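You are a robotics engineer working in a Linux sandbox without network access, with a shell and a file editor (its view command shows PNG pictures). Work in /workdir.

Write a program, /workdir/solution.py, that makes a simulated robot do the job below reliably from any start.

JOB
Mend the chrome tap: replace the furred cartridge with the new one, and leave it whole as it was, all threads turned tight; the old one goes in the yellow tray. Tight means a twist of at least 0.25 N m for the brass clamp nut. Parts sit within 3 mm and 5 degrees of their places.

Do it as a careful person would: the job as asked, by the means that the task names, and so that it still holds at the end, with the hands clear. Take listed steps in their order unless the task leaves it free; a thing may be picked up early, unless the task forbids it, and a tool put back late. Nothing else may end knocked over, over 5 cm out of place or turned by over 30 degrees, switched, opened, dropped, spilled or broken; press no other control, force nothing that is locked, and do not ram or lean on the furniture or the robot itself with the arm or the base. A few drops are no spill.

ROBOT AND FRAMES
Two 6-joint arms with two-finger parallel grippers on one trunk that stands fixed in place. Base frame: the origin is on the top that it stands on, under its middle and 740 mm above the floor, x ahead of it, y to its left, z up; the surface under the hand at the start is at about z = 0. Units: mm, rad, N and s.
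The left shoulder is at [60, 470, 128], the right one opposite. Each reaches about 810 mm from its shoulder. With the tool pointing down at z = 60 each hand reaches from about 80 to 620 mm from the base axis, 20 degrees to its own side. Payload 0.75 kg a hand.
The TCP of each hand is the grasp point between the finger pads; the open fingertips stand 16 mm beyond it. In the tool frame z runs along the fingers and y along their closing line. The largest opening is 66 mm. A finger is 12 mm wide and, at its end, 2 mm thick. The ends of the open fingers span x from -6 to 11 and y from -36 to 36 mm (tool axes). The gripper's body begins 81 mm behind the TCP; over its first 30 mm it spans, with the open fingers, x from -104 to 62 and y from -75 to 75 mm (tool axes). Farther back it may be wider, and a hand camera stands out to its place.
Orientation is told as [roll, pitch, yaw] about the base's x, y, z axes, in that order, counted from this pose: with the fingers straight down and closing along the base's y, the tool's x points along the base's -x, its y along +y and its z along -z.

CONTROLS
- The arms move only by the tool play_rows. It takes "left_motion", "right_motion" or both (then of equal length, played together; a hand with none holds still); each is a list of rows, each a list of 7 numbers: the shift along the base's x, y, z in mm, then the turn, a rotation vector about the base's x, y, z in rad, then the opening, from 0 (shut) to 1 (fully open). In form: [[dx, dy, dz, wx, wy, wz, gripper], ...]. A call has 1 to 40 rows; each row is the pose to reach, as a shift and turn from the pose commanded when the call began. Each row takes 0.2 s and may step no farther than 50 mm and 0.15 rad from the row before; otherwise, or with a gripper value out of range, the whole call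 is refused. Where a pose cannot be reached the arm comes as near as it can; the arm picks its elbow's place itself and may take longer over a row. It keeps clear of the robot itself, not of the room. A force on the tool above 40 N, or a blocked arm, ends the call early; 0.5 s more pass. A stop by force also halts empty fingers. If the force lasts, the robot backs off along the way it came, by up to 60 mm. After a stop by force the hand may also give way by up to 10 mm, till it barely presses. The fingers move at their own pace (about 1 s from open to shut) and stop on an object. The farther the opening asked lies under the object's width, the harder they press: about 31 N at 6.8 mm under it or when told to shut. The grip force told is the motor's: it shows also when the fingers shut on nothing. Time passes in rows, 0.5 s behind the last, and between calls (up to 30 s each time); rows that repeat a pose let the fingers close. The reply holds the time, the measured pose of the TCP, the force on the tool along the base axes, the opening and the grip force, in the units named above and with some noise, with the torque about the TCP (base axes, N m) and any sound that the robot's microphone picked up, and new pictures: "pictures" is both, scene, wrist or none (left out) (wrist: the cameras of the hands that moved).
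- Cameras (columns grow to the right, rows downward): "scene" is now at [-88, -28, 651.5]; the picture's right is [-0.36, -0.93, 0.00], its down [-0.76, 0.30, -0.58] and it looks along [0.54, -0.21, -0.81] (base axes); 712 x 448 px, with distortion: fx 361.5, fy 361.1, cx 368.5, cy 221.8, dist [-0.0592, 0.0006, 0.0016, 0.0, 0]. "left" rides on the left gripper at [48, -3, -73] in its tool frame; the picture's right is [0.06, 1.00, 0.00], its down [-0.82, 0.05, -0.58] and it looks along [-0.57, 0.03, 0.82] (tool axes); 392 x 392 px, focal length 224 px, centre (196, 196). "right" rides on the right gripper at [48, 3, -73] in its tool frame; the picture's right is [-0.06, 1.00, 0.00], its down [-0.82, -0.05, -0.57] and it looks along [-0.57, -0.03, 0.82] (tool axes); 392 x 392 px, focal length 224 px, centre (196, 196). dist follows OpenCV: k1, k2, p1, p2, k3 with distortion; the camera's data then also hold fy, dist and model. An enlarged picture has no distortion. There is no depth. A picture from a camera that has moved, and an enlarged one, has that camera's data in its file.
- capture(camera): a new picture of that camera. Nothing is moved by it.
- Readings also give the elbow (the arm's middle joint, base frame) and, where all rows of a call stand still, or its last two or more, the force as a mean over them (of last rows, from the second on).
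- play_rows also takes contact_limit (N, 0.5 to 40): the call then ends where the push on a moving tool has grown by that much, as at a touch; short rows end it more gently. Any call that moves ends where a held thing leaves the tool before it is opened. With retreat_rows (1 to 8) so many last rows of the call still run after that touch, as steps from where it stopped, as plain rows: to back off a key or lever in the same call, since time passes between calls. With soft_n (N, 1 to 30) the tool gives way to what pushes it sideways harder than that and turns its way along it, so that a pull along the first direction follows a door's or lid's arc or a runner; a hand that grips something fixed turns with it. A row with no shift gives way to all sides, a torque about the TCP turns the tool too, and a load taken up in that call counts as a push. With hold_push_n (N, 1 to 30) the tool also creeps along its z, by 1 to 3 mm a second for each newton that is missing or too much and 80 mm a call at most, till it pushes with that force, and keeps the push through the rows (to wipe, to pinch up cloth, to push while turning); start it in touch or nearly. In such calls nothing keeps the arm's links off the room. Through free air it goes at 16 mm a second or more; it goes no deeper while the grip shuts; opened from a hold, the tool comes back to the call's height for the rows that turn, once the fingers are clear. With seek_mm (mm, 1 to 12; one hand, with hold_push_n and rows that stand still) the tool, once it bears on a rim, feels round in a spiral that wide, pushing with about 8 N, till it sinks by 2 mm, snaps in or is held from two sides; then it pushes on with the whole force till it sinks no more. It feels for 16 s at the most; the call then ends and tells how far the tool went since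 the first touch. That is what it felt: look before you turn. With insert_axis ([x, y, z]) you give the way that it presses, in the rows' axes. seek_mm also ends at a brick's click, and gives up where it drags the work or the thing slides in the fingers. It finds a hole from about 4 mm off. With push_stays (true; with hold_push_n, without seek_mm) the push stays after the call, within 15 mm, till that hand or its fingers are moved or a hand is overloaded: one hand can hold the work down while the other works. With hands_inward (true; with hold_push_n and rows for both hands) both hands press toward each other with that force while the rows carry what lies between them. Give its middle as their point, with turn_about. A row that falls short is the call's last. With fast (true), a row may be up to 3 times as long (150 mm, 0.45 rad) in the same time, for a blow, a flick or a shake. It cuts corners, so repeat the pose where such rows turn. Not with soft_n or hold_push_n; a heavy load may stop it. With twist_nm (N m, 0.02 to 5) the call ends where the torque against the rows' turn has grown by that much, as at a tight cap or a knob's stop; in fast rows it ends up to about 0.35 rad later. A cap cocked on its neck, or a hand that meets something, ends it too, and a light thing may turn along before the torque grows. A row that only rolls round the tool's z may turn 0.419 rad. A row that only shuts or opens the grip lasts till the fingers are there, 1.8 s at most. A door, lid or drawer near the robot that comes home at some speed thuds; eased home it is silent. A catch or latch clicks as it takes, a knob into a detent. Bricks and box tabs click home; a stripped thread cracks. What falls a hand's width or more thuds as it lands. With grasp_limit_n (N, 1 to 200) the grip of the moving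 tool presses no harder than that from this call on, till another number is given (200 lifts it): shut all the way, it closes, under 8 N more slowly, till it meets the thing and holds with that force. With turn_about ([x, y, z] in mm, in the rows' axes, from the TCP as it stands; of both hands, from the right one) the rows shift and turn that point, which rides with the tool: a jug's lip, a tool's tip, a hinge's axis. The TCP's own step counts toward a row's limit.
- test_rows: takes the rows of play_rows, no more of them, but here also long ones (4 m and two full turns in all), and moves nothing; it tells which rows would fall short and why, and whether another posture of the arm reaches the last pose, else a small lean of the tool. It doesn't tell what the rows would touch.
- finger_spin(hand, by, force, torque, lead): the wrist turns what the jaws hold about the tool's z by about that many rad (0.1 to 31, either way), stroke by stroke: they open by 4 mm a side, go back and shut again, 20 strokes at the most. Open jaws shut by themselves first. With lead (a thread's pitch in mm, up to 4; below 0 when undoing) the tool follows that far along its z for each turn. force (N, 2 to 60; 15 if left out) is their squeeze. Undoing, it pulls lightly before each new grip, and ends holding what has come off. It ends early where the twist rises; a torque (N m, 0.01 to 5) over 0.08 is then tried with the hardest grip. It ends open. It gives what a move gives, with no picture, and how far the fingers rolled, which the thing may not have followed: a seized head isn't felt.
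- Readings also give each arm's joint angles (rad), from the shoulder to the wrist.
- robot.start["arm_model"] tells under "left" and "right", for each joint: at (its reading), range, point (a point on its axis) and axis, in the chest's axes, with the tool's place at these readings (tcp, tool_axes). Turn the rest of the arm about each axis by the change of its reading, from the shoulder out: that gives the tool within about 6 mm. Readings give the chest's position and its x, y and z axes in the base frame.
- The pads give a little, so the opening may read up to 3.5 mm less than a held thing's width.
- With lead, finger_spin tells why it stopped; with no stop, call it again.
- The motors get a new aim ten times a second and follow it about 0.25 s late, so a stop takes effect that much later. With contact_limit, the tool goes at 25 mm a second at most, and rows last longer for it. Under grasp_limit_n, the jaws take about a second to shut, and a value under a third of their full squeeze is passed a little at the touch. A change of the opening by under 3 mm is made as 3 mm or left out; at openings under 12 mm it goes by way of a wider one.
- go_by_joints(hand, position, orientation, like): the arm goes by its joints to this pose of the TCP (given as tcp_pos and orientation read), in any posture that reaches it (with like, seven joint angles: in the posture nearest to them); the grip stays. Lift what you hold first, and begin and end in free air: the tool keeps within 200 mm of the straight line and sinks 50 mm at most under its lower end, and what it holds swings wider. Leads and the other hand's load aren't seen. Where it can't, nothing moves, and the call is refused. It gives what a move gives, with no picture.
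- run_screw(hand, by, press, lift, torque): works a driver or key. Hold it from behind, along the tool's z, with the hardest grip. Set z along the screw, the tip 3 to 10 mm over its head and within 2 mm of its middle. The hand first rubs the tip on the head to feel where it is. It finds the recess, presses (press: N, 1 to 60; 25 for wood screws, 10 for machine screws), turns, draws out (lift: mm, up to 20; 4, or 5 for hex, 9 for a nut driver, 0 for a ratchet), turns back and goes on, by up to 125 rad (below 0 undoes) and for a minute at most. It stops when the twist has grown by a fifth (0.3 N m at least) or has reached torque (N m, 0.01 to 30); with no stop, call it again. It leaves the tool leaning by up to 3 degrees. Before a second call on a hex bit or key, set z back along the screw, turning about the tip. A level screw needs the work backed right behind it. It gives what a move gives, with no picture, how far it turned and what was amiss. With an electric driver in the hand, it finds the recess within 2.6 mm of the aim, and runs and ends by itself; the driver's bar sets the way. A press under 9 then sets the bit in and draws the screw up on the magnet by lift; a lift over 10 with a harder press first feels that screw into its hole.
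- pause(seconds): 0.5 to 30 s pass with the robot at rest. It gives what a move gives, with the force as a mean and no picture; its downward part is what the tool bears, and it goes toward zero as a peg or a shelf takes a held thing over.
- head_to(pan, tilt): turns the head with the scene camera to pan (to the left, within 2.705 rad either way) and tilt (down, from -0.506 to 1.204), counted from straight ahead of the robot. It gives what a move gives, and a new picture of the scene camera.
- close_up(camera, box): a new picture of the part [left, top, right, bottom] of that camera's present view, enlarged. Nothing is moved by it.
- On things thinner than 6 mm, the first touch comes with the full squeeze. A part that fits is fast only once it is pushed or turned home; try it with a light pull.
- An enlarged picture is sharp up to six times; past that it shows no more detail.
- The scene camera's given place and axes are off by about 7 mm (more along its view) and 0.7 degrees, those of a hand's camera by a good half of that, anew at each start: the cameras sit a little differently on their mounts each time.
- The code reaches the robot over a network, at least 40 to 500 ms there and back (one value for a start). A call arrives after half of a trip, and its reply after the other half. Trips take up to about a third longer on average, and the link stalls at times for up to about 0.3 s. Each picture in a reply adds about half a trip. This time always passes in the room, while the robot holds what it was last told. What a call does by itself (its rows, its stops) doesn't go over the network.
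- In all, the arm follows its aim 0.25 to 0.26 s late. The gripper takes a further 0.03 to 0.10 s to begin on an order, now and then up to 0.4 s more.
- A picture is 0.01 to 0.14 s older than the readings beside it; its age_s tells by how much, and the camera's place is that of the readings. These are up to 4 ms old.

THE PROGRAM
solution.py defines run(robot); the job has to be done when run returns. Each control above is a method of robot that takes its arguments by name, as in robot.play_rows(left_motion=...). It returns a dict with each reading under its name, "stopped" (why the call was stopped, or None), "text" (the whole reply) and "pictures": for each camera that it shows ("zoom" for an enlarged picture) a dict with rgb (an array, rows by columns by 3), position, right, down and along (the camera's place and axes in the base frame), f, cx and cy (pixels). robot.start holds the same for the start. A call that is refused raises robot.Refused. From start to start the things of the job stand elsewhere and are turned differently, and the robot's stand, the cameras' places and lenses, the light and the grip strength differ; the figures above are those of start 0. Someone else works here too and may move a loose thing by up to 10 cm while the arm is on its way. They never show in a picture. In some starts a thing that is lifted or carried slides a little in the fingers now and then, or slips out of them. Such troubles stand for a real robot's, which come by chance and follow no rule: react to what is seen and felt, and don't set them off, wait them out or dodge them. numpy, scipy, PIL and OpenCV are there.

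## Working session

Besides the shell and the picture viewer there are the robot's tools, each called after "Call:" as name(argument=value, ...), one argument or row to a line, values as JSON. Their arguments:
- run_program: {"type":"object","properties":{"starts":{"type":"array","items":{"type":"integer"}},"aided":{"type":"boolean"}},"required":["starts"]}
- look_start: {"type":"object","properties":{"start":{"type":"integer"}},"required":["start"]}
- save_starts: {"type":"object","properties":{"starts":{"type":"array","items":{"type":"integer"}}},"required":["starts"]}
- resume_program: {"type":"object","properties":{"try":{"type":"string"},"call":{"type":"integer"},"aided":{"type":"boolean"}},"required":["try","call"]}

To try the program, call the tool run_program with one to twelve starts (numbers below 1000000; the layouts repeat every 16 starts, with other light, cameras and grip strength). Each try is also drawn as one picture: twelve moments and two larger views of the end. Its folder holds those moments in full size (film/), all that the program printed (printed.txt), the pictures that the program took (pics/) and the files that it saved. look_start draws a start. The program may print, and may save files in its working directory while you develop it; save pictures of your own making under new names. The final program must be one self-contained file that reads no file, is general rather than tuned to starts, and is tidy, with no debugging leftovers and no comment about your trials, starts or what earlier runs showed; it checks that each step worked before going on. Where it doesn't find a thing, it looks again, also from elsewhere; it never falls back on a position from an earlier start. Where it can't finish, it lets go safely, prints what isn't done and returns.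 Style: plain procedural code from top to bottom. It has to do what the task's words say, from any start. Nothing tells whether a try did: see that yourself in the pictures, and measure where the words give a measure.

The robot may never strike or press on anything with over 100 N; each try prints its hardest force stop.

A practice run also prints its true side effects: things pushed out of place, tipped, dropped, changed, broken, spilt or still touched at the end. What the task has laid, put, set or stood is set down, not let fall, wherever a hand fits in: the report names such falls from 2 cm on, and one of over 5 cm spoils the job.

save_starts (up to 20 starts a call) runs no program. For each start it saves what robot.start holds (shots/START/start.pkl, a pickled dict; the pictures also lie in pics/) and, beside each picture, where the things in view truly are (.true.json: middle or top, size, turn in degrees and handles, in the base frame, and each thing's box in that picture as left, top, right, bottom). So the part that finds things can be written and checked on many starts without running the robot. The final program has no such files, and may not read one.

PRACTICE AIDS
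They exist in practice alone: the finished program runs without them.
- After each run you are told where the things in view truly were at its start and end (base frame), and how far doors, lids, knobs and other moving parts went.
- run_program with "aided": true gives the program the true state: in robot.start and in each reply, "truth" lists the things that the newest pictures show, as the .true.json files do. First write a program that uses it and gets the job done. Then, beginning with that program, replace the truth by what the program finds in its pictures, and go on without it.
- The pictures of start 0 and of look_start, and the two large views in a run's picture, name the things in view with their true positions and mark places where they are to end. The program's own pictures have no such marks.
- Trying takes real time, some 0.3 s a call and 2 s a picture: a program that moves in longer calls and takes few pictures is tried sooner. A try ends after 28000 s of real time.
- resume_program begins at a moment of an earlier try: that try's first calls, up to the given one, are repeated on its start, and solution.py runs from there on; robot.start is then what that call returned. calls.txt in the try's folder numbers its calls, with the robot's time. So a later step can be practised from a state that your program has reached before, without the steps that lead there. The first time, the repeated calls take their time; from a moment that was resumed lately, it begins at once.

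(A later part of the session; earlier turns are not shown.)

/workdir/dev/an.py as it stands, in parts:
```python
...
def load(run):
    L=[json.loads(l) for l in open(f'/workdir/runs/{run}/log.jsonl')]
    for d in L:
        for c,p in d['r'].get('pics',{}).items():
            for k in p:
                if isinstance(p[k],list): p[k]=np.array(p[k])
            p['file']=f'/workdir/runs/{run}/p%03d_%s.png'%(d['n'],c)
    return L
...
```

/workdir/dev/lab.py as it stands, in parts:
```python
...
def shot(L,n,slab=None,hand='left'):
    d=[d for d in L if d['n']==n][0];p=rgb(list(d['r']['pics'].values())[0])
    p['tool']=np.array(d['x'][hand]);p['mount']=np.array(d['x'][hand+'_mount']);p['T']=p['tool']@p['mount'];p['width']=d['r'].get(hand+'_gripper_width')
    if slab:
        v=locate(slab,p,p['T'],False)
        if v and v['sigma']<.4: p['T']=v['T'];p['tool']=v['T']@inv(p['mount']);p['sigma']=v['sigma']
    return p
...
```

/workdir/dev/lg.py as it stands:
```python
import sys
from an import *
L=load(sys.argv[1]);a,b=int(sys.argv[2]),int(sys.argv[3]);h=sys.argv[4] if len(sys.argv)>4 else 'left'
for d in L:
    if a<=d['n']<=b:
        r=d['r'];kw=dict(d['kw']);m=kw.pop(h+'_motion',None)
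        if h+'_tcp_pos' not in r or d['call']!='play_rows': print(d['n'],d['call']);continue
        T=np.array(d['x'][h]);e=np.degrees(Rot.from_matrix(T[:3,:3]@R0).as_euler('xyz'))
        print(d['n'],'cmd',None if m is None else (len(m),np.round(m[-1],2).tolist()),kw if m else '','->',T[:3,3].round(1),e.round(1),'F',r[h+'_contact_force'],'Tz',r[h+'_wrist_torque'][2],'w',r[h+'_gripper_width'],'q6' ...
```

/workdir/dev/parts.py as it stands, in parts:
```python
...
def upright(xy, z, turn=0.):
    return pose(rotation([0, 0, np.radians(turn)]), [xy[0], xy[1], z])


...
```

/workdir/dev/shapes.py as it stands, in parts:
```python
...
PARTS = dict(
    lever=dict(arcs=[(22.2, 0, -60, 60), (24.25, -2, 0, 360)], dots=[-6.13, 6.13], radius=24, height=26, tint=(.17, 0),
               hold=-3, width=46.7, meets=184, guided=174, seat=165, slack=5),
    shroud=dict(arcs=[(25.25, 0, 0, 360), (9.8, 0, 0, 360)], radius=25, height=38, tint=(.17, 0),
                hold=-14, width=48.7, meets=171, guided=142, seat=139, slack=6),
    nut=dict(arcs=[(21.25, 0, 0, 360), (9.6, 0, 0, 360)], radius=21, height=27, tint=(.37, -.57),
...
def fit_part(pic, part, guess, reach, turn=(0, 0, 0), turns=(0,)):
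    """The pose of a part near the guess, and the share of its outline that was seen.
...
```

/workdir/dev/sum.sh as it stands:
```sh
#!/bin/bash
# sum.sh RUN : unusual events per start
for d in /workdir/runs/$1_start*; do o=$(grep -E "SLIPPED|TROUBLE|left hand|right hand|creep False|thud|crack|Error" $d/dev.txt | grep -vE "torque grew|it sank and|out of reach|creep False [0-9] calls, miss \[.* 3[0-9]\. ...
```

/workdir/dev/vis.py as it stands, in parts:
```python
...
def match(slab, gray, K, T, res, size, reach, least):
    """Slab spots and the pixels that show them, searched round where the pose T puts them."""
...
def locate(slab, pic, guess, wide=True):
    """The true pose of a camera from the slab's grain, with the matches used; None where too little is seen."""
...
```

```bash
cd /workdir; dev/sum.sh 040; awk '/== put_on nut/{f=1} f' runs/040_start134/dev.txt | cut -c1-160 | head -70
```

```text
-- 115
616   creep False 7 calls, miss [ 0.2  0.  -4.7] Fz 8.1
-- 124
98   creep False 2 calls, miss [-0.  0. 32.] Fz -11.3
301   creep False 14 calls, miss [-0.4 -0.8 -6.9] Fz 3.6
629   creep False 15 calls, miss [ 0.8  0.7 -4.1] Fz 8.7
-- 125
303   creep False 9 calls, miss [-0.4  0.1 -8. ] Fz 9.6
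556   creep False 6 calls, miss [ 0.2  0.1 -5.9] Fz 9.0
-- 126
577 !! stopped in row 3 (left hand): the held thing left the tool; the commanded pose is now the measured one
-- 128
299   creep False 9 calls, miss [-0.3  0.3 -7.5] Fz 8.2
-- 129
297   creep False 11 calls, miss [-0.1 -0.  -8.4] Fz 10.9
388 !! stopped in row 4 (left hand): the held thing left the tool; the commanded pose is now the measured one
388 !! SLIPPED the nut slipped out of the fingers
551 !! SLIPPED the shroud does not sit on the tap as it should
-- 130
301   creep False 7 calls, miss [ 0.3  0.7 -8. ] Fz 8.5
-- 131
311   creep False 11 calls, miss [-0.   0.4 -6.9] Fz 7.6
-- 132
570   creep False 12 calls, miss [-0.1  1.  -4.5] Fz 2.5
-- 133
298   creep False 12 calls, miss [-0.6 -1.4 -6.2] Fz 11.0
-- 134
396 !! SLIPPED the nut slipped out of the fingers
519 !! stopped in row 4 (left hand): the force on the tool passed its limit at 40 N (the readings are from aft
562 !! TROUBLE the shroud was not found
420 == put_on nut
424   fit nut (10, 2, 10) [-29.8  36.1 225.9] lean [ 0.2 -0.7] yaw -35 seen 0.94 | T  [359, 76, 213] y-103 t0
424   held [ 3.5  0.1 -6.3] yaw -34.7
428   fit nut (10, 2, 10) [  1.9  -1.1 172. ] lean [0.4 0. ] yaw -35 seen 0.94 | T  [391, 39, 159] y-104 t0
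428   held [ 3.4  0.1 -6.2] yaw -35.3
450   creep True 22 calls, miss [0.1 0.1 1.9] Fz 6.4
451 push 8  p [  3.6  -1.7 130.8] o [ -0.   -1.2 -34.8] F [7.7, -10.4, 11.8] Tz 0.01 w 40.5 q6 0.32
453   fit nut (10, 2, 10) [  1.4  -0.1 136.6] lean [-0.3  0.2] yaw -35 seen 0.83 | T  [390, 40, 124] y-104 t0
453   held [ 2.7  0.  -6. ] yaw -34.7
453 == tighten
460 grip nut p [ -0.3   5.1 134.6] o [-0.1 -0.3 96.9] F [1.1, -2.1, -2.1] Tz 0.01 w 40.4 q6 2.61
461 push 4  p [  0.    4.7 131.4] o [-0.3  0.1 96.9] F [11.4, -13.1, 6.8] Tz 0.01 w 40.3 q6 2.61
462 roll -5.20 p [ -3.6   1.7 130.1] o [  0.    0.  159.5] F [8.6, -11.6, 8.5] Tz 0.03 w 39.9 q6 -2.57
469 grip nut p [  0.4   5.6 132.5] o [ 0.1 -0.1 95.3] F [3.7, -4.9, 4.8] Tz 0.01 w 40.1 q6 2.58
470 roll -5.20 p [ -4.3   1.9 130.8] o [ -0.5  -0.7 157.8] F [5.8, -8.1, 9.2] Tz 0.09 w 40.0 q6 -2.60
477 grip nut p [  0.5   3.5 130.1] o [ 0.   0.2 95.7] F [10.8, -15.7, 0.1] Tz 0.0 w 40.4 q6 2.59
478 roll -5.20 p [ -2.5   1.9 129.3] o [ -0.1  -0.1 158.7] F [12.1, -13.9, 0.2] Tz 0.04 w 40.1 q6 -2.59
486 grip nut p [  0.3   4.1 129.1] o [-0.1  0.3 95.3] F [-1.5, 1.4, 3.9] Tz 0.0 w 40.5 q6 2.58
487 !! stopped in row 34 (left hand): the torque grew by the amount asked; the commanded pose is now the measured one
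487 roll -3.90 p [  0.9  -3.1 127.9] o [ -0.4   0.3 -90.3] F [-1.5, 1.6, -1.3] Tz -0.14 w 40.2 q6 -0.65
493 grip nut p [  3.7  -0.7 126.4] o [  0.    0.7 -24.3] F [-5.3, 5.4, -5.7] Tz 0.0 w 40.2 q6 0.49
494 !! stopped in row 5 (left hand): the torque grew by the amount asked; the commanded pose is now the measured one
494 roll -0.50 p [  3.6  -0.7 126.4] o [ -0.2   0.6 -27.5] F [0.8, -1.1, -0.4] Tz -0.05 w 39.9 q6 0.43
501   fit nut (3, 3, 8.4) [  1.5  -0.2 130.6] lean [-0. -0.] yaw 0 seen 0.86 | T  [390, 41, 119] y-102 t0
502 !! left hand out of reach, approached as far as the arm can: row 1 (row 1: joint 3 at its end (1 is at the should
502 == refit shroud
502 == find left shroud
503 !! left hand out of reach, approached as far as the arm can: row 1 (row 1: joint 3 at its end (1 is at the should
504 !! left hand out of reach, approached as far as the arm can: row 1 (row 1: joint 3 at its end (1 is at the should
506   fit shroud (30, 30, 0) [-30.1 202.4  47. ] lean [0. 0.] yaw -0 seen 0.00 | T  [390, 274, 28] y-89 t0
507 !! left hand out of reach, approached as far as the arm can: row 1 (row 1: joint 3 at its end (1 is at the should
508 !! left hand out of reach, approached as far as the arm can: row 1 (row 1: joint 3 at its end (1 is at the should
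509   spots shroud [[22.0, 68.0], [116.0, 178.0], [118.0, -184.0], [-70.0, -66.0]]
510 !! left hand out of reach, approached as far as the arm can: row 1 (row 1: joint 3 at its end (1 is at the should
511 !! left hand out of reach, approached as far as the arm can: row 1 (row 1: joint 3 at its end (1 is at the should
513   fit shroud (30, 30, 0) [38.9 35.7 47. ] lean [ 0. -0.] yaw 0 seen 0.67 | T  [390, 274, 28] y-89 t0
513   tint 0.43
513   yaw 40
517   fit shroud (10, 10, 0) [40.5 40.7 47. ] lean [0. 0.] yaw -0 seen 0.53 | T  [390, 274, 28] y-89 t0
517 == find left shroud
519 !! stopped in row 4 (left hand): the force on the tool passed its limit at 40 N (the readings are from after the 
521   fit shroud (30, 30, 0) [32.2 44.3 47. ] lean [0. 0.] yaw -0 seen 0.53 | T  [378, 280, 28] y-88 t0
527 !! left hand out of reach, approached as far as the arm can: row 1 (row 1: joint 3 at its end (1 is at the should
528 !! left hand out of reach, approached as far as the arm can: row 1 (row 1: joint 3 at its end (1 is at the should
529   spots shroud [[116.0, 176.0], [116.0, -182.0], [-78.0, -60.0], [12.0, 74.0]]
530 !! left hand out of reach, approached as far as the arm can: row 1 (row 1: joint 3 at its end (1 is at the should
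531 !! left hand out of reach, approached as far as the arm can: row 1 (row 1: joint 3 at its end (1 is at the should
533   fit shroud (30, 30, 0) [130.4 144.7  47. ] lean [ 0. -0.] yaw 0 seen 0.17 | T  [378, 280, 28] y-88 t0
534 !! left hand out of reach, approached as far as the arm can: row 1 (row 1: joint 3 at its end (1 is at the should
535 !! left hand out of reach, approached as far as the arm can: row 2 (row 2: joint 3 at its end (1 is at the should
537   fit shroud (30, 30, 0) [-47.4 -56.4  47. ] lean [-0. -0.] yaw 0 seen 0.54 | T  [378, 280, 28] y-88 t0
538 !! left hand out of reach, approached as far as the arm can: row 1 (row 1: joint 3 at its end (1 is at the should
539 !! left hand out of reach, approached as far as the arm can: row 1 (row 1: joint 3 at its end (1 is at the should
541   fit shroud (30, 30, 0) [39.3 43.7 47. ] lean [ 0. -0.] yaw 0 seen 0.61 | T  [378, 280, 28] y-88 t0
542 !! left hand out of reach, approached as far as the arm can: row 1 (row 1: joint 3 at its end (1 is at the should
543 !! left hand out of reach, approached as far as the arm can: row 1 (row 1: joint 3 at its end (1 is at the should
544 !! left hand out of reach, approached as far as the arm can: row 1 (row 1: joint 3 at its end (1 is at the should
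546   spots shroud [[-36.0, -56.0], [28.0, -128.0], [190.0, -214.0], [46.0, -62.0]]
548 !! left hand out of reach, approached as far as the arm can: row 1 (row 1: joint 3 at its end (1 is at the should
550   fit shroud (30, 30, 0) [-44.1 -29.7  47. ] lean [ 0. -0.] yaw -0 seen 0.50 | T  [378, 280, 28] y-88 t0
551 !! left hand out of reach, approached as far as the arm can: row 1 (row 1: joint 3 at its end (1 is at the should
552 !! left hand out of reach, approached as far as the arm can: row 1 (row 1: joint 3 at its end (1 is at the should
554   spots shroud [[-18.0, -212.0], [132.0, 74.0], [34.0, -52.0], [30.0, 62.0]]
558   fit shroud (30, 30, 0) [143.6  68.6  47. ] lean [-0. -0.] yaw -0 seen 0.46 | T  [378, 280, 28] y-88 t0
559 !! left hand out of reach, approached as far as the arm can: row 1 (row 1: joint 3 at its end (1 is at the should
560 !! left hand out of reach, approached as far as the arm can: row 1 (row 1: joint 3 at its end (1 is at the should
562   fit shroud (30, 30, 0) [48.6 43.7 47. ] lean [0. 0.] yaw -0 seen 0.41 | T  [378, 280, 28] y-88 t0
562 !! TROUBLE the shroud was not found
562 == clear_hands
567 !! left hand out of reach, approached as far as the arm can: row 1 (row 1: joint 3 at its end (1 is at the should
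```

```bash
cd /workdir/dev; python3 - <<'EOF'
from an import *
L=load('040_start134')
for d in L:
    r=d['r']
    if 493<=d['n']<=521 and d['call']=='play_rows':
        m=d['kw'].get('left_motion');T=np.array(d['x']['left'])
        print(d['n'],None if m is None else (len(m),np.round(m[-1][:6],2).tolist()),'->',T[:3,3].round(0),r['left_tcp_pos'],np.round(r['left_joint angles'],2)[[0,1,3,4,5,6]],r['left_contact_force'])
        if d['n'] in(502,503,507): print('    ',[l for l in r['text'].split('\n') if 'reach' in l])
print(L[0]['r']['arm_model']['left']['range'])
EOF
```

```text
493 (1, [0.0, 0.0, 0.0, 0.0, 0.0, 0.0]) -> [  4.  -1. 126.] [392.1, 40.0, 127.6] [0.9  0.74 0.78 0.04 1.64 0.49] [-5.3, 5.4, -5.7]
494 (20, [-0.0, -0.0, -0.0, -0.01, -0.03, -0.5]) -> [  4.  -1. 126.] [392.0, 40.0, 127.6] [0.9  0.73 0.78 0.04 1.63 0.44] [0.8, -1.1, -0.4]
495 (1, [0.0, 0.0, 0.0, 0.0, 0.0, 0.0]) -> [  4.  -1. 126.] [392.0, 40.1, 127.6] [0.9  0.73 0.78 0.04 1.63 0.44] [1.4, -1.9, 0.9]
496 (4, [0.16, -0.08, 21.49, 0.0, 0.0, -0.0]) -> [  4.  -1. 151.] [392.4, 39.7, 151.9] [0.9  0.74 0.68 0.04 1.72 0.45] [-12.3, 15.0, -5.8]
497 (3, [0.01, 0.19, 19.16, 0.0, 0.0, -0.01]) -> [  3.  -1. 169.] [391.9, 40.1, 170.5] [0.9  0.77 0.57 0.04 1.8  0.44] [-12.6, 16.6, -6.1]
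498 (3, [0.55, 0.18, 22.23, -0.0, -0.0, 0.0]) -> [  4.  -1. 192.] [392.7, 39.7, 192.8] [0.9  0.91 0.22 0.04 2.02 0.44] [-2.5, 2.8, 1.2]
499 (2, [0.45, -0.51, 10.99, -0.03, -0.04, -0.14]) -> [  6.  -3. 204.] [394.5, 38.7, 205.4] [0.9  0.94 0.12 0.04 2.05 0.31] [3.3, -4.1, 5.3]
502 (5, [-31.79, 40.15, 39.46, -0.02, -0.01, 0.01]) -> [  4.  -0. 213.] [392.5, 41.2, 214.3] [0.9  0.95 0.06 0.04 2.08 0.31] [6.6, -8.1, 7.8]
     ['left hand out of reach, approached as far as the arm can: row 1 (row 1: joint 3 at its end (1 is at the shoulder); short by 10.0 mm and 0.017 rad)']
503 (8, [-1.54, 231.36, -36.42, 0.02, -0.0, 0.02]) -> [  4.   2. 214.] [393.0, 43.4, 215.1] [0.9  0.96 0.03 0.04 2.1  0.31] [3.3, -5.2, 5.3]
     ['left hand out of reach, approached as far as the arm can: row 1 (row 1: joint 3 at its end (1 is at the shoulder); short by 28.0 mm and 0.017 rad)']
504 (10, [-2.6, 228.65, -83.29, 0.02, 0.0, 0.02]) -> [  4.   2. 214.] [393.4, 44.0, 215.3] [0.9  0.96 0.04 0.04 2.1  0.31] [6.4, -8.1, 7.5]
507 (5, [-31.93, 40.18, 38.29, -0.02, -0.01, 0.01]) -> [  5.   3. 210.] [393.4, 45.0, 211.5] [0.89 0.96 0.06 0.04 2.1  0.31] [-7.4, 10.2, -12.5]
     ['left hand out of reach, approached as far as the arm can: row 1 (row 1: joint 3 at its end (1 is at the shoulder); short by 10.0 mm and 0.017 rad)']
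508 (9, [-140.11, 227.14, 5.16, 0.03, 0.02, -0.17]) -> [  3.   5. 218.] [392.0, 46.5, 219.6] [0.89 0.95 0.04 0.04 2.11 0.31] [6.9, -7.2, 3.2]
510 (3, [21.91, 61.93, -18.44, 0.03, 0.02, 0.01]) -> [  7.   6. 210.] [395.4, 48.0, 211.8] [0.89 0.95 0.08 0.04 2.09 0.31] [-6.5, 8.2, -11.3]
511 (3, [17.09, 61.48, -24.57, 0.03, 0.02, 0.0]) -> [  6.   9. 219.] [394.9, 50.7, 220.8] [0.88 0.94 0.05 0.04 2.11 0.3 ] [5.8, -8.2, 6.8]
514 (14, [35.69, 31.29, 7.44, -0.02, 0.05, 1.31]) -> [ 44.  41. 218.] [432.2, 82.6, 218.8] [0.8  0.88 0.18 0.01 2.05 1.52] [1.0, 0.2, -4.5]
515 (10, [-5.18, -0.76, -153.39, 0.02, 0.05, 0.01]) -> [ 44.  39. 188.] [432.9, 80.8, 189.1] [0.8  1.01 0.03 0.01 2.13 1.53] [8.0, -7.5, 7.1]
518 (14, [-3.39, -4.92, 23.64, -0.07, -0.05, -1.32]) -> [51. 22. 99.] [439.3, 63.5, 100.4] [0.79 1.17 0.03 0.08 2.06 0.37] [12.1, -15.9, -3.3]
519 (4, [-9.55, 13.75, 87.71, -0.05, -0.11, -0.14]) -> [ 48.  28. 102.] [436.6, 69.7, 103.0] [0.79 1.17 0.03 0.07 2.09 0.25] [-6.1, 6.9, -5.3]
[[-3.05433, 3.05433], [-1.81514, 1.22173], [0.0, 0.0], [0.03491, 3.10669], [-3.05433, 3.05433], [-1.8326, 2.19911], [-3.05433, 3.05433]]
```

```bash
cd /workdir; awk '$1>=570' runs/040_start126/dev.txt | cut -c1-160; echo; awk '$1>=383 && $1<=412' runs/040_start129/dev.txt | cut -c1-160; echo ...;  awk '$1>=530 && $1<=560' runs/040_start129/dev.txt | cut -c1-160; echo; awk '$1>=388 && $1<=412' runs/040_start134/dev.txt | cut -c1-160
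```

```text
574 !! heard: snap
574 push 30  p [  4.   -2.7 175.6] o [ -1.1  -4.9 -35.5] F [0.8, -3.3, 33.6] Tz 0.11 w 46.2 q6 0.25
577 !! stopped in row 3 (left hand): the held thing left the tool; the commanded pose is now the measured one
580   fit lever (3, 3, 8.4) [  0.9  -0.5 165.7] lean [-0.  0.] yaw -0 seen 0.92 | T  [356, 42, 152] y-92 t0
581 == clear_hands

384 grip nut p [-47.7 146.4  29. ] o [  0.1   0.3 -49.9] F [1.3, -0.8, 3.1] Tz -0.01 w 41.0 q6 -0.09
387   fit nut (10, 2, 10) [-50.4 150.5  85. ] lean [ 0.  -0.1] yaw -50 seen 0.99 | T  [338, 191, 71] y-112 t0
387   held [ 3.8  0.1 -6.9] yaw -50.0
387 == put_on nut
388 !! stopped in row 4 (left hand): the held thing left the tool; the commanded pose is now the measured one
388 !! SLIPPED the nut slipped out of the fingers
390 == strip nut
390 == find left nut
394   fit nut (30, 30, 0) [-38.1 129.9  36. ] lean [ 0. -0.] yaw -0 seen 1.00 | T  [350, 171, 23] y-107 t0
394   tint 0.75
394 == find left nut
397   fit nut (30, 30, 0) [-38.1 129.9  36. ] lean [ 0. -0.] yaw -0 seen 1.00 | T  [350, 171, 23] y-107 t0
397   tint 0.75
397   yaw -80
401   fit nut (10, 10, 0) [-38.1 129.9  36. ] lean [-0. -0.] yaw -0 seen 1.00 | T  [350, 171, 23] y-107 t0
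401   tint 0.79
406 grip nut p [-38.9 126.9  28.5] o [ -0.2   0.1 -79.7] F [1.5, -1.8, 5.9] Tz 0.06 w 41.0 q6 -0.60
409   fit nut (10, 2, 10) [-39.5 129.8  86.3] lean [ 0.  -0.3] yaw -80 seen 0.95 | T  [349, 170, 73] y-107 t0
409   held [ 3.   0.  -7.4] yaw -79.8
409 == put_on nut
...
535   fit shroud (3, 3, 8.4) [  0.6  -0.5 140.3] lean [ 0. -0.] yaw 0 seen 0.68 | T  [389, 41, 121] y-90 t0
535 == press_home shroud
541 !! heard: snap
541 push 24  p [  3.5  -2.5 156.2] o [ -1.5  -4.7 -34.7] F [2.5, -4.1, 30.7] Tz 0.06 w 29.9 q6 0.29
548   fit shroud (3, 3, 8.4) [  0.6  -0.6 139.2] lean [-0. -0.] yaw 0 seen 0.62 | T  [389, 41, 120] y-90 t0
551   fit shroud (3, 3, 8.4) [ -1.5   0.2 146.2] lean [ 0. -0.] yaw -0 seen 0.70 | T  [389, 41, 120] y-90 t0
551 !! SLIPPED the shroud does not sit on the tap as it should
552 == strip shroud
556   fit shroud (3, 3, 8.4) [  0.7  -0.4 139.2] lean [0. 0.] yaw 0 seen 0.70 | T  [389, 41, 120] y-90 t0

390   fit nut (10, 10, 0) [-48.7 148.6  36. ] lean [ 0. -0.] yaw -0 seen 1.00 | T  [340, 188, 23] y-115 t0
390   tint 0.80
395 grip nut p [-47.5 146.3  29.1] o [  0.1   0.3 -50.1] F [-2.3, 2.9, 4.3] Tz -0.04 w 40.9 q6 -0.07
396 !! SLIPPED the nut slipped out of the fingers
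402 == strip nut
402 == find left nut
406   fit nut (30, 30, 0) [-46.7 148.7  36. ] lean [ 0. -0.] yaw -0 seen 1.00 | T  [342, 188, 23] y-118 t0
406   tint 0.80
406 == find left nut
409   fit nut (30, 30, 0) [-46.7 148.8  36. ] lean [ 0. -0.] yaw 0 seen 1.00 | T  [342, 188, 23] y-118 t0
409   tint 0.79
409   yaw -50
412   fit nut (10, 10, 0) [-46.6 148.7  36. ] lean [ 0. -0.] yaw -0 seen 1.00 | T  [342, 188, 23] y-118 t0
412   tint 0.80
```

```bash
cd /workdir/dev; awk '$1>=555 && $1<=574' ../runs/040_start126/dev.txt | cut -c1-150; python3 lg.py 040_start126 564 578 | cut -c1-210; python3 - <<'EOF'
from an import *
import glob
out=[]
for run in sorted(glob.glob('/workdir/runs/0[34][0359]_start*')):
    run=run.split('/')[-1]
    if run[:3] not in('033','035','039','040'): continue
    L=load(run)
    q=[(d['r']['left_joint angles'][3],d['r']['right_joint angles'][3],np.array(d['x']['left'])[:3,3]) for d in L if d['x'] and 'left_joint angles' in d['r']]
    at=[a for a,b,p in q if np.hypot(*p[:2])<9 and 168<p[2]<176]
    out.append('%s %.2f %.2f %.2f'%(run[9:],min(a for a,b,p in q),min(b for a,b,p in q),np.mean(at)))
print(' | '.join(out))
EOF
```

```text
555 push 8  p [  3.3  -2.4 162.9] o [ -0.4  -2.4 -36.1] F [10.3, -12.7, 10.4] Tz 0.0 w 46.9 q6 0.24
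557   fit lever (10, 2, 10) [ -0.    0.1 167.6] lean [-1.   1.8] yaw -1 seen 0.91 | T  [356, 42, 153] y-91 t2
557   held [ 4.1  0.2 -4.8] yaw -0.7
563   fit lever (3, 3, 8.4) [  0.9  -0.8 167. ] lean [0. 0.] yaw 0 seen 0.93 | T  [356, 41, 153] y-90 t0
563 == press_home lever
568 push 24  p [  0.6  -0.5 184.7] o [ -1.2  -3.7 -34.6] F [6.0, -6.8, 26.8] Tz 0.18 w 46.4 q6 0.26
574 !! heard: snap
574 push 30  p [  4.   -2.7 175.6] o [ -1.1  -4.9 -35.5] F [0.8, -3.3, 33.6] Tz 0.11 w 46.2 q6 0.25
564 cmd (1, [0.0, 0.0, 0.0, 0.0, 0.0, 0.0, 0.45]) {} -> [  5.4  -4.1 181.1] [  0.4   1.  -34.7] F [-2.0, 3.7, -5.4] Tz 0.02 w 46.2 q6 0.262 
565 cmd (2, [-1.72, 1.87, 7.37, -0.01, -0.01, -0.01, 0.45]) {} -> [  4.9  -3.7 184.8] [  0.3   0.8 -35. ] F [12.4, -16.4, 1.0] Tz 0.05 w 46.2 q6 0.255 
566 cmd (1, [-1.86, 2.24, 2.27, -0.0, 0.0, 0.0, 0.45]) {} -> [  4.1  -3.1 184.9] [ -0.1   0.2 -35.1] F [19.0, -23.1, 2.1] Tz 0.05 w 46.2 q6 0.255 
567 cmd (1, [-0.37, 1.24, 2.63, 0.01, 0.0, 0.0, 0.45]) {} -> [  2.5  -2.  190.3] [  0.    0.1 -35.1] F [10.5, -15.0, -1.4] Tz 0.0 w 46.2 q6 0.257 
568 cmd (12, [0.0, 0.0, 0.0, 0.0, 0.0, 0.0, 0.45]) {'hold_push_n': 24, 'insert_axis': [-0.007487395754755246, -0.024146004266821876, -0.9996804036204562]} -> [  0.6  -0.5 184.7] [ -1.2  -3.7 -34.6] F [6.0, -6.8
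569 cmd (2, [3.37, -0.63, 12.51, 0.05, 0.04, -0.02, 0.45]) {} -> [  2.2  -2.1 183.8] [  0.3   0.5 -35. ] F [-6.4, 7.4, 7.9] Tz 0.21 w 46.4 q6 0.258 
570 cmd (2, [2.7, -1.12, 13.11, -0.02, -0.01, -0.0, 0.45]) {} -> [  2.6  -2.6 183.8] [  0.6   1.5 -35.1] F [-7.4, 8.3, -1.2] Tz 0.19 w 46.4 q6 0.257 
571 cmd (2, [1.1, 0.35, 17.13, -0.04, -0.03, 0.0, 0.45]) {} -> [  3.5  -3.4 183.7] [  0.4   1.3 -36. ] F [1.8, -3.9, -4.9] Tz 0.01 w 46.4 q6 0.241 
572 cmd (1, [0.0, 0.0, 0.0, 0.0, 0.0, 0.0, 0.45]) {} -> [  3.6  -3.3 185.7] [  0.3   1.1 -36. ] F [-5.7, 6.5, -7.3] Tz 0.03 w 46.2 q6 0.239 
573 cmd (1, [0.29, 0.84, 2.21, -0.01, -0.01, 0.02, 0.45]) {} -> [  3.9  -3.2 187.7] [  0.    0.3 -35.2] F [10.3, -15.3, 5.6] Tz -0.02 w 46.2 q6 0.253 
574 cmd (12, [0.0, 0.0, 0.0, 0.0, 0.0, 0.0, 0.45]) {'hold_push_n': 30, 'insert_axis': [-0.008317602602283527, -0.025834354357633253, -0.9996316339641691]} -> [  4.   -2.7 175.6] [ -1.1  -4.9 -35.5] F [0.8, -3.3
575 cmd (3, [-0.12, 1.5, 21.81, 0.06, 0.05, -0.0, 0.45]) {} -> [  5.3  -3.9 175. ] [  0.1   0.8 -35.6] F [-7.4, 8.4, 4.9] Tz 0.03 w 46.2 q6 0.246 
576 cmd (3, [-0.42, 0.7, 21.91, -0.02, -0.02, 0.01, 0.45]) {} -> [  5.3  -3.9 175.1] [  0.3   1.5 -35.4] F [-9.9, 9.5, -15.8] Tz -0.13 w 46.2 q6 0.25 
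577 cmd (3, [-1.32, 1.49, 17.8, -0.02, -0.02, 0.01, 0.45]) {} -> [  4.8   0.6 192.9] [  0.4   0.9 -33.9] F [-7.1, 9.2, -3.3] Tz 0.03 w 29.9 q6 0.271 stopped in row 3 (left hand): the held thing left the tool; 
578 cmd (1, [-0.74, -3.51, 8.29, -0.04, -0.03, -0.02, 1.0]) {} -> [  5.5  -3.8 186.9] [ -0.    0.  -34.8] F [13.4, -15.3, 4.2] Tz 0.0 w 66.0 q6 0.26 
11 0.44 0.86 0.67 | 15 0.22 0.86 0.47 | 6 0.27 0.82 0.60 | 8 0.35 0.60 0.62 | 100 0.25 0.81 0.53 | 101 0.61 1.40 0.78 | 102 0.25 0.79 0.60 | 103 0.27 0.82 0.60 | 104 0.29 0.76 0.56 | 105 0.23 0.85 0.56 | 106 0.22 0.88 0.57 | 107 0.35 0.88 0.63 | 108 0.97 1.15 1.10 | 109 0.22 0.84 0.56 | 110 0.26 0.86 0.60 | 111 0.24 0.85 0.45 | 112 0.99 1.11 1.12 | 113 0.24 0.79 0.51 | 114 0.22 0.80 0.56 | 115 0.26 0.89 0.62 | 116 0.23 0.79 0.55 | 117 0.61 1.28 0.82 | 118 0.23 0.80 0.61 | 119 0.28 0.82 0.63 | 120 0.23 0.73 0.58 | 121 0.23 0.85 0.57 | 122 0.25 0.85 0.59 | 123 0.43 0.89 0.66 | 115 0.22 0.84 0.54 | 124 0.98 1.14 1.14 | 125 0.24 0.85 0.53 | 126 0.23 0.91 0.54 | 127 0.22 0.86 0.49 | 128 1.00 1.17 1.11 | 129 0.23 0.84 0.47 | 130 0.24 0.82 0.61 | 131 0.32 0.84 0.62 | 132 0.23 0.84 0.55 | 133 0.59 1.32 0.76 | 134 0.03 0.82 0.56
```

```bash
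cd /workdir/dev; cat > t47.py <<'EOF'
from lab import *
import sys,glob,re
res={}
for run in sorted(sum([glob.glob('/workdir/runs/%s_start*'%a) for a in sys.argv[1:]],[])):
    sts=sorted(glob.glob(run+'/state_*.pkl'),key=lambda f:int(re.findall(r'_(\d+)\.pkl',f)[0]))
    st=pickle.load(open(sts[-1],'rb'));ax=st['axis'];L=load(run.split('/')[-1]);byn={d['n']:d for d in L}
    for l in open(run+'/dev.txt'):
        m=re.match(r'(\d+)   fit (\w+) \(3, 3, 8.4\) \[([^\]]*)\].*seen ([\d.]+) \| T\s+\[(\d+), (-?\d+), (\d+)\]',l)
        if not m: continue
        n,name=int(m[1]),m[2];p=np.array(m[3].split(),float);part=PARTS[name]
        tz=int(m[7])+part['height']/2
        pic=shot(L,n);nx=[d for d in L if d['n']>n and d['x']][0]
        v=locate(st['slab'],pic,pic['T'],False)
        if v and v['sigma']<.7: pic['T']=v['T']
        P,seen=fit_part(pic,part,upright(ax,part['seat']+5.6),(.7,.7,8.4),(0,0,.1*(name=='lever')))
        res.setdefault((name,tz>100),[]).append((p[2]-tz,float(m[4]),P[2,3]-tz,seen,np.linalg.norm(P[:2,3]-ax),int(run.split('start')[1]),n))
for k,v in res.items():
    v=np.array(v);print(k,len(v))
    print('  old dz',np.percentile(v[:,0],[0,5,50,95,100]).round(1),'seen',np.percentile(v[:,1],[0,5,50,100]).round(2))
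    print('  new dz',np.percentile(v[:,2],[0,5,50,95,100]).round(1),'seen',np.percentile(v[:,3],[0,5,50,100]).round(2),'dxy',v[:,4].max().round(1))
    print('  worst',v[np.argsort(-np.abs(v[:,2]))[:3]].round(2).tolist())
EOF
python3 t47.py 035 039 040
```

```text
('ring', True) 35
  old dz [-2.3 -1.7 -0.6  0.8  1.8] seen [0.68 0.76 0.81 0.86]
  new dz [-2.2 -1.6 -0.7  0.7  0.9] seen [0.76 0.77 0.82 0.86] dxy 0.9
  worst [[-2.3, 0.86, -2.21, 0.84, 0.06, 132.0, 382.0], [-0.4, 0.78, -1.78, 0.81, 0.71, 101.0, 484.0], [-1.7, 0.78, -1.54, 0.79, 0.72, 128.0, 375.0]]
('nut', True) 35
  old dz [-1.9 -1.4 -0.4  0.5  0.9] seen [0.79 0.82 0.88 0.92]
  new dz [-1.8 -1.4 -0.5  0.5  0.9] seen [0.8  0.82 0.87 0.91] dxy 0.7
  worst [[-1.9, 0.86, -1.81, 0.85, 0.64, 134.0, 501.0], [-1.5, 0.84, -1.4, 0.83, 0.61, 133.0, 496.0], [-1.3, 0.88, -1.34, 0.88, 0.62, 108.0, 485.0]]
('shroud', True) 70
  old dz [-1.3 -1.2  0.   0.8  7.2] seen [0.62 0.69 0.78 0.9 ]
  new dz [-1.3 -1.1 -0.   0.8  1.2] seen [0.64 0.7  0.78 0.9 ] dxy 0.8
  worst [[-1.3, 0.87, -1.26, 0.87, 0.64, 118.0, 531.0], [1.2, 0.79, 1.22, 0.77, 0.45, 106.0, 531.0], [-1.2, 0.9, -1.15, 0.9, 0.41, 121.0, 530.0]]
('lever', True) 66
  old dz [-0.3 -0.3  0.8  1.8  2.2] seen [0.82 0.85 0.9  0.94]
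  new dz [-0.3 -0.   0.8  1.9  2.3] seen [0.84 0.86 0.9  0.95] dxy 0.9
  worst [[2.2, 0.89, 2.26, 0.88, 0.51, 130.0, 573.0], [1.9, 0.9, 1.93, 0.9, 0.04, 116.0, 563.0], [1.7, 0.87, 1.93, 0.88, 0.17, 122.0, 572.0]]
('lever', False) 6
  old dz [125.6 126.4 136.7 144.2 145. ] seen [0.41 0.42 0.48 0.56]
  new dz [126.3 126.4 138.2 142.7 142.9] seen [0.43 0.43 0.46 0.55] dxy 0.9
  worst [[134.7, 0.5, 142.89, 0.43, 0.38, 106.0, 572.0], [145.0, 0.43, 141.96, 0.43, 0.37, 101.0, 674.0], [141.8, 0.47, 139.38, 0.49, 0.42, 106.0, 566.0]]
('shroud', False) 10
  old dz [ 89.1  89.3  93.6 101.9 104. ] seen [0.61 0.61 0.66 0.72]
  new dz [88.3 88.4 90.9 95.6 96.3] seen [0.55 0.57 0.68 0.72] dxy 1.3
  worst [[99.4, 0.61, 96.26, 0.58, 0.72, 115.0, 142.0], [94.9, 0.68, 94.69, 0.68, 0.91, 115.0, 110.0], [104.0, 0.62, 92.37, 0.55, 0.28, 115.0, 107.0]]
```

```bash
cd /workdir; ls; ls dev; wc -l dev/{head,vis,edge,core,shapes,parts,steps,main,devlog,m1}.py; cat dev/build.sh
```

```text
__pycache__
dev
mont.py
pics
runs
shots
solution.py
start0
an.py
build.sh
core.py
devlog.py
e11.py
e12.py
e13.py
e14.py
e15.py
e16.py
e17.py
e18.py
edge.py
head.py
lab.py
lg.py
lib0.py
m1.py
main.py
old
parts.py
plot.py
shapes.py
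steps.py
sum.sh
t30.py
t31.py
t32.py
t33.py
t34.py
t35.py
t36.py
t37.py
t38.py
t39.py
t40.py
t41.py
t42.py
t43.py
t44.py
t45.py
t46.py
t47.py
tr.py
vis.py
   27 dev/head.py
  153 dev/vis.py
   64 dev/edge.py
  304 dev/core.py
   95 dev/shapes.py
  360 dev/parts.py
  302 dev/steps.py
   37 dev/main.py
   88 dev/devlog.py
    7 dev/m1.py
 1437 total
#!/bin/bash
# build.sh main.py [state.pkl]
cd /workdir/dev
( cat head.py; for f in vis.py edge.py core.py shapes.py parts.py steps.py main.py devlog.py; do cat $f; echo; echo; done
python3 -c "
import sys,zlib,base64
print('STATE=',repr(base64.b64encode(zlib.compress(open('/workdir/'+sys.argv[1],'rb').read())).decode()) if len(sys.argv)>1 else None)" $2
cat $1 ) > ../solution.py
python3 -m py_compile ../solution.py
```

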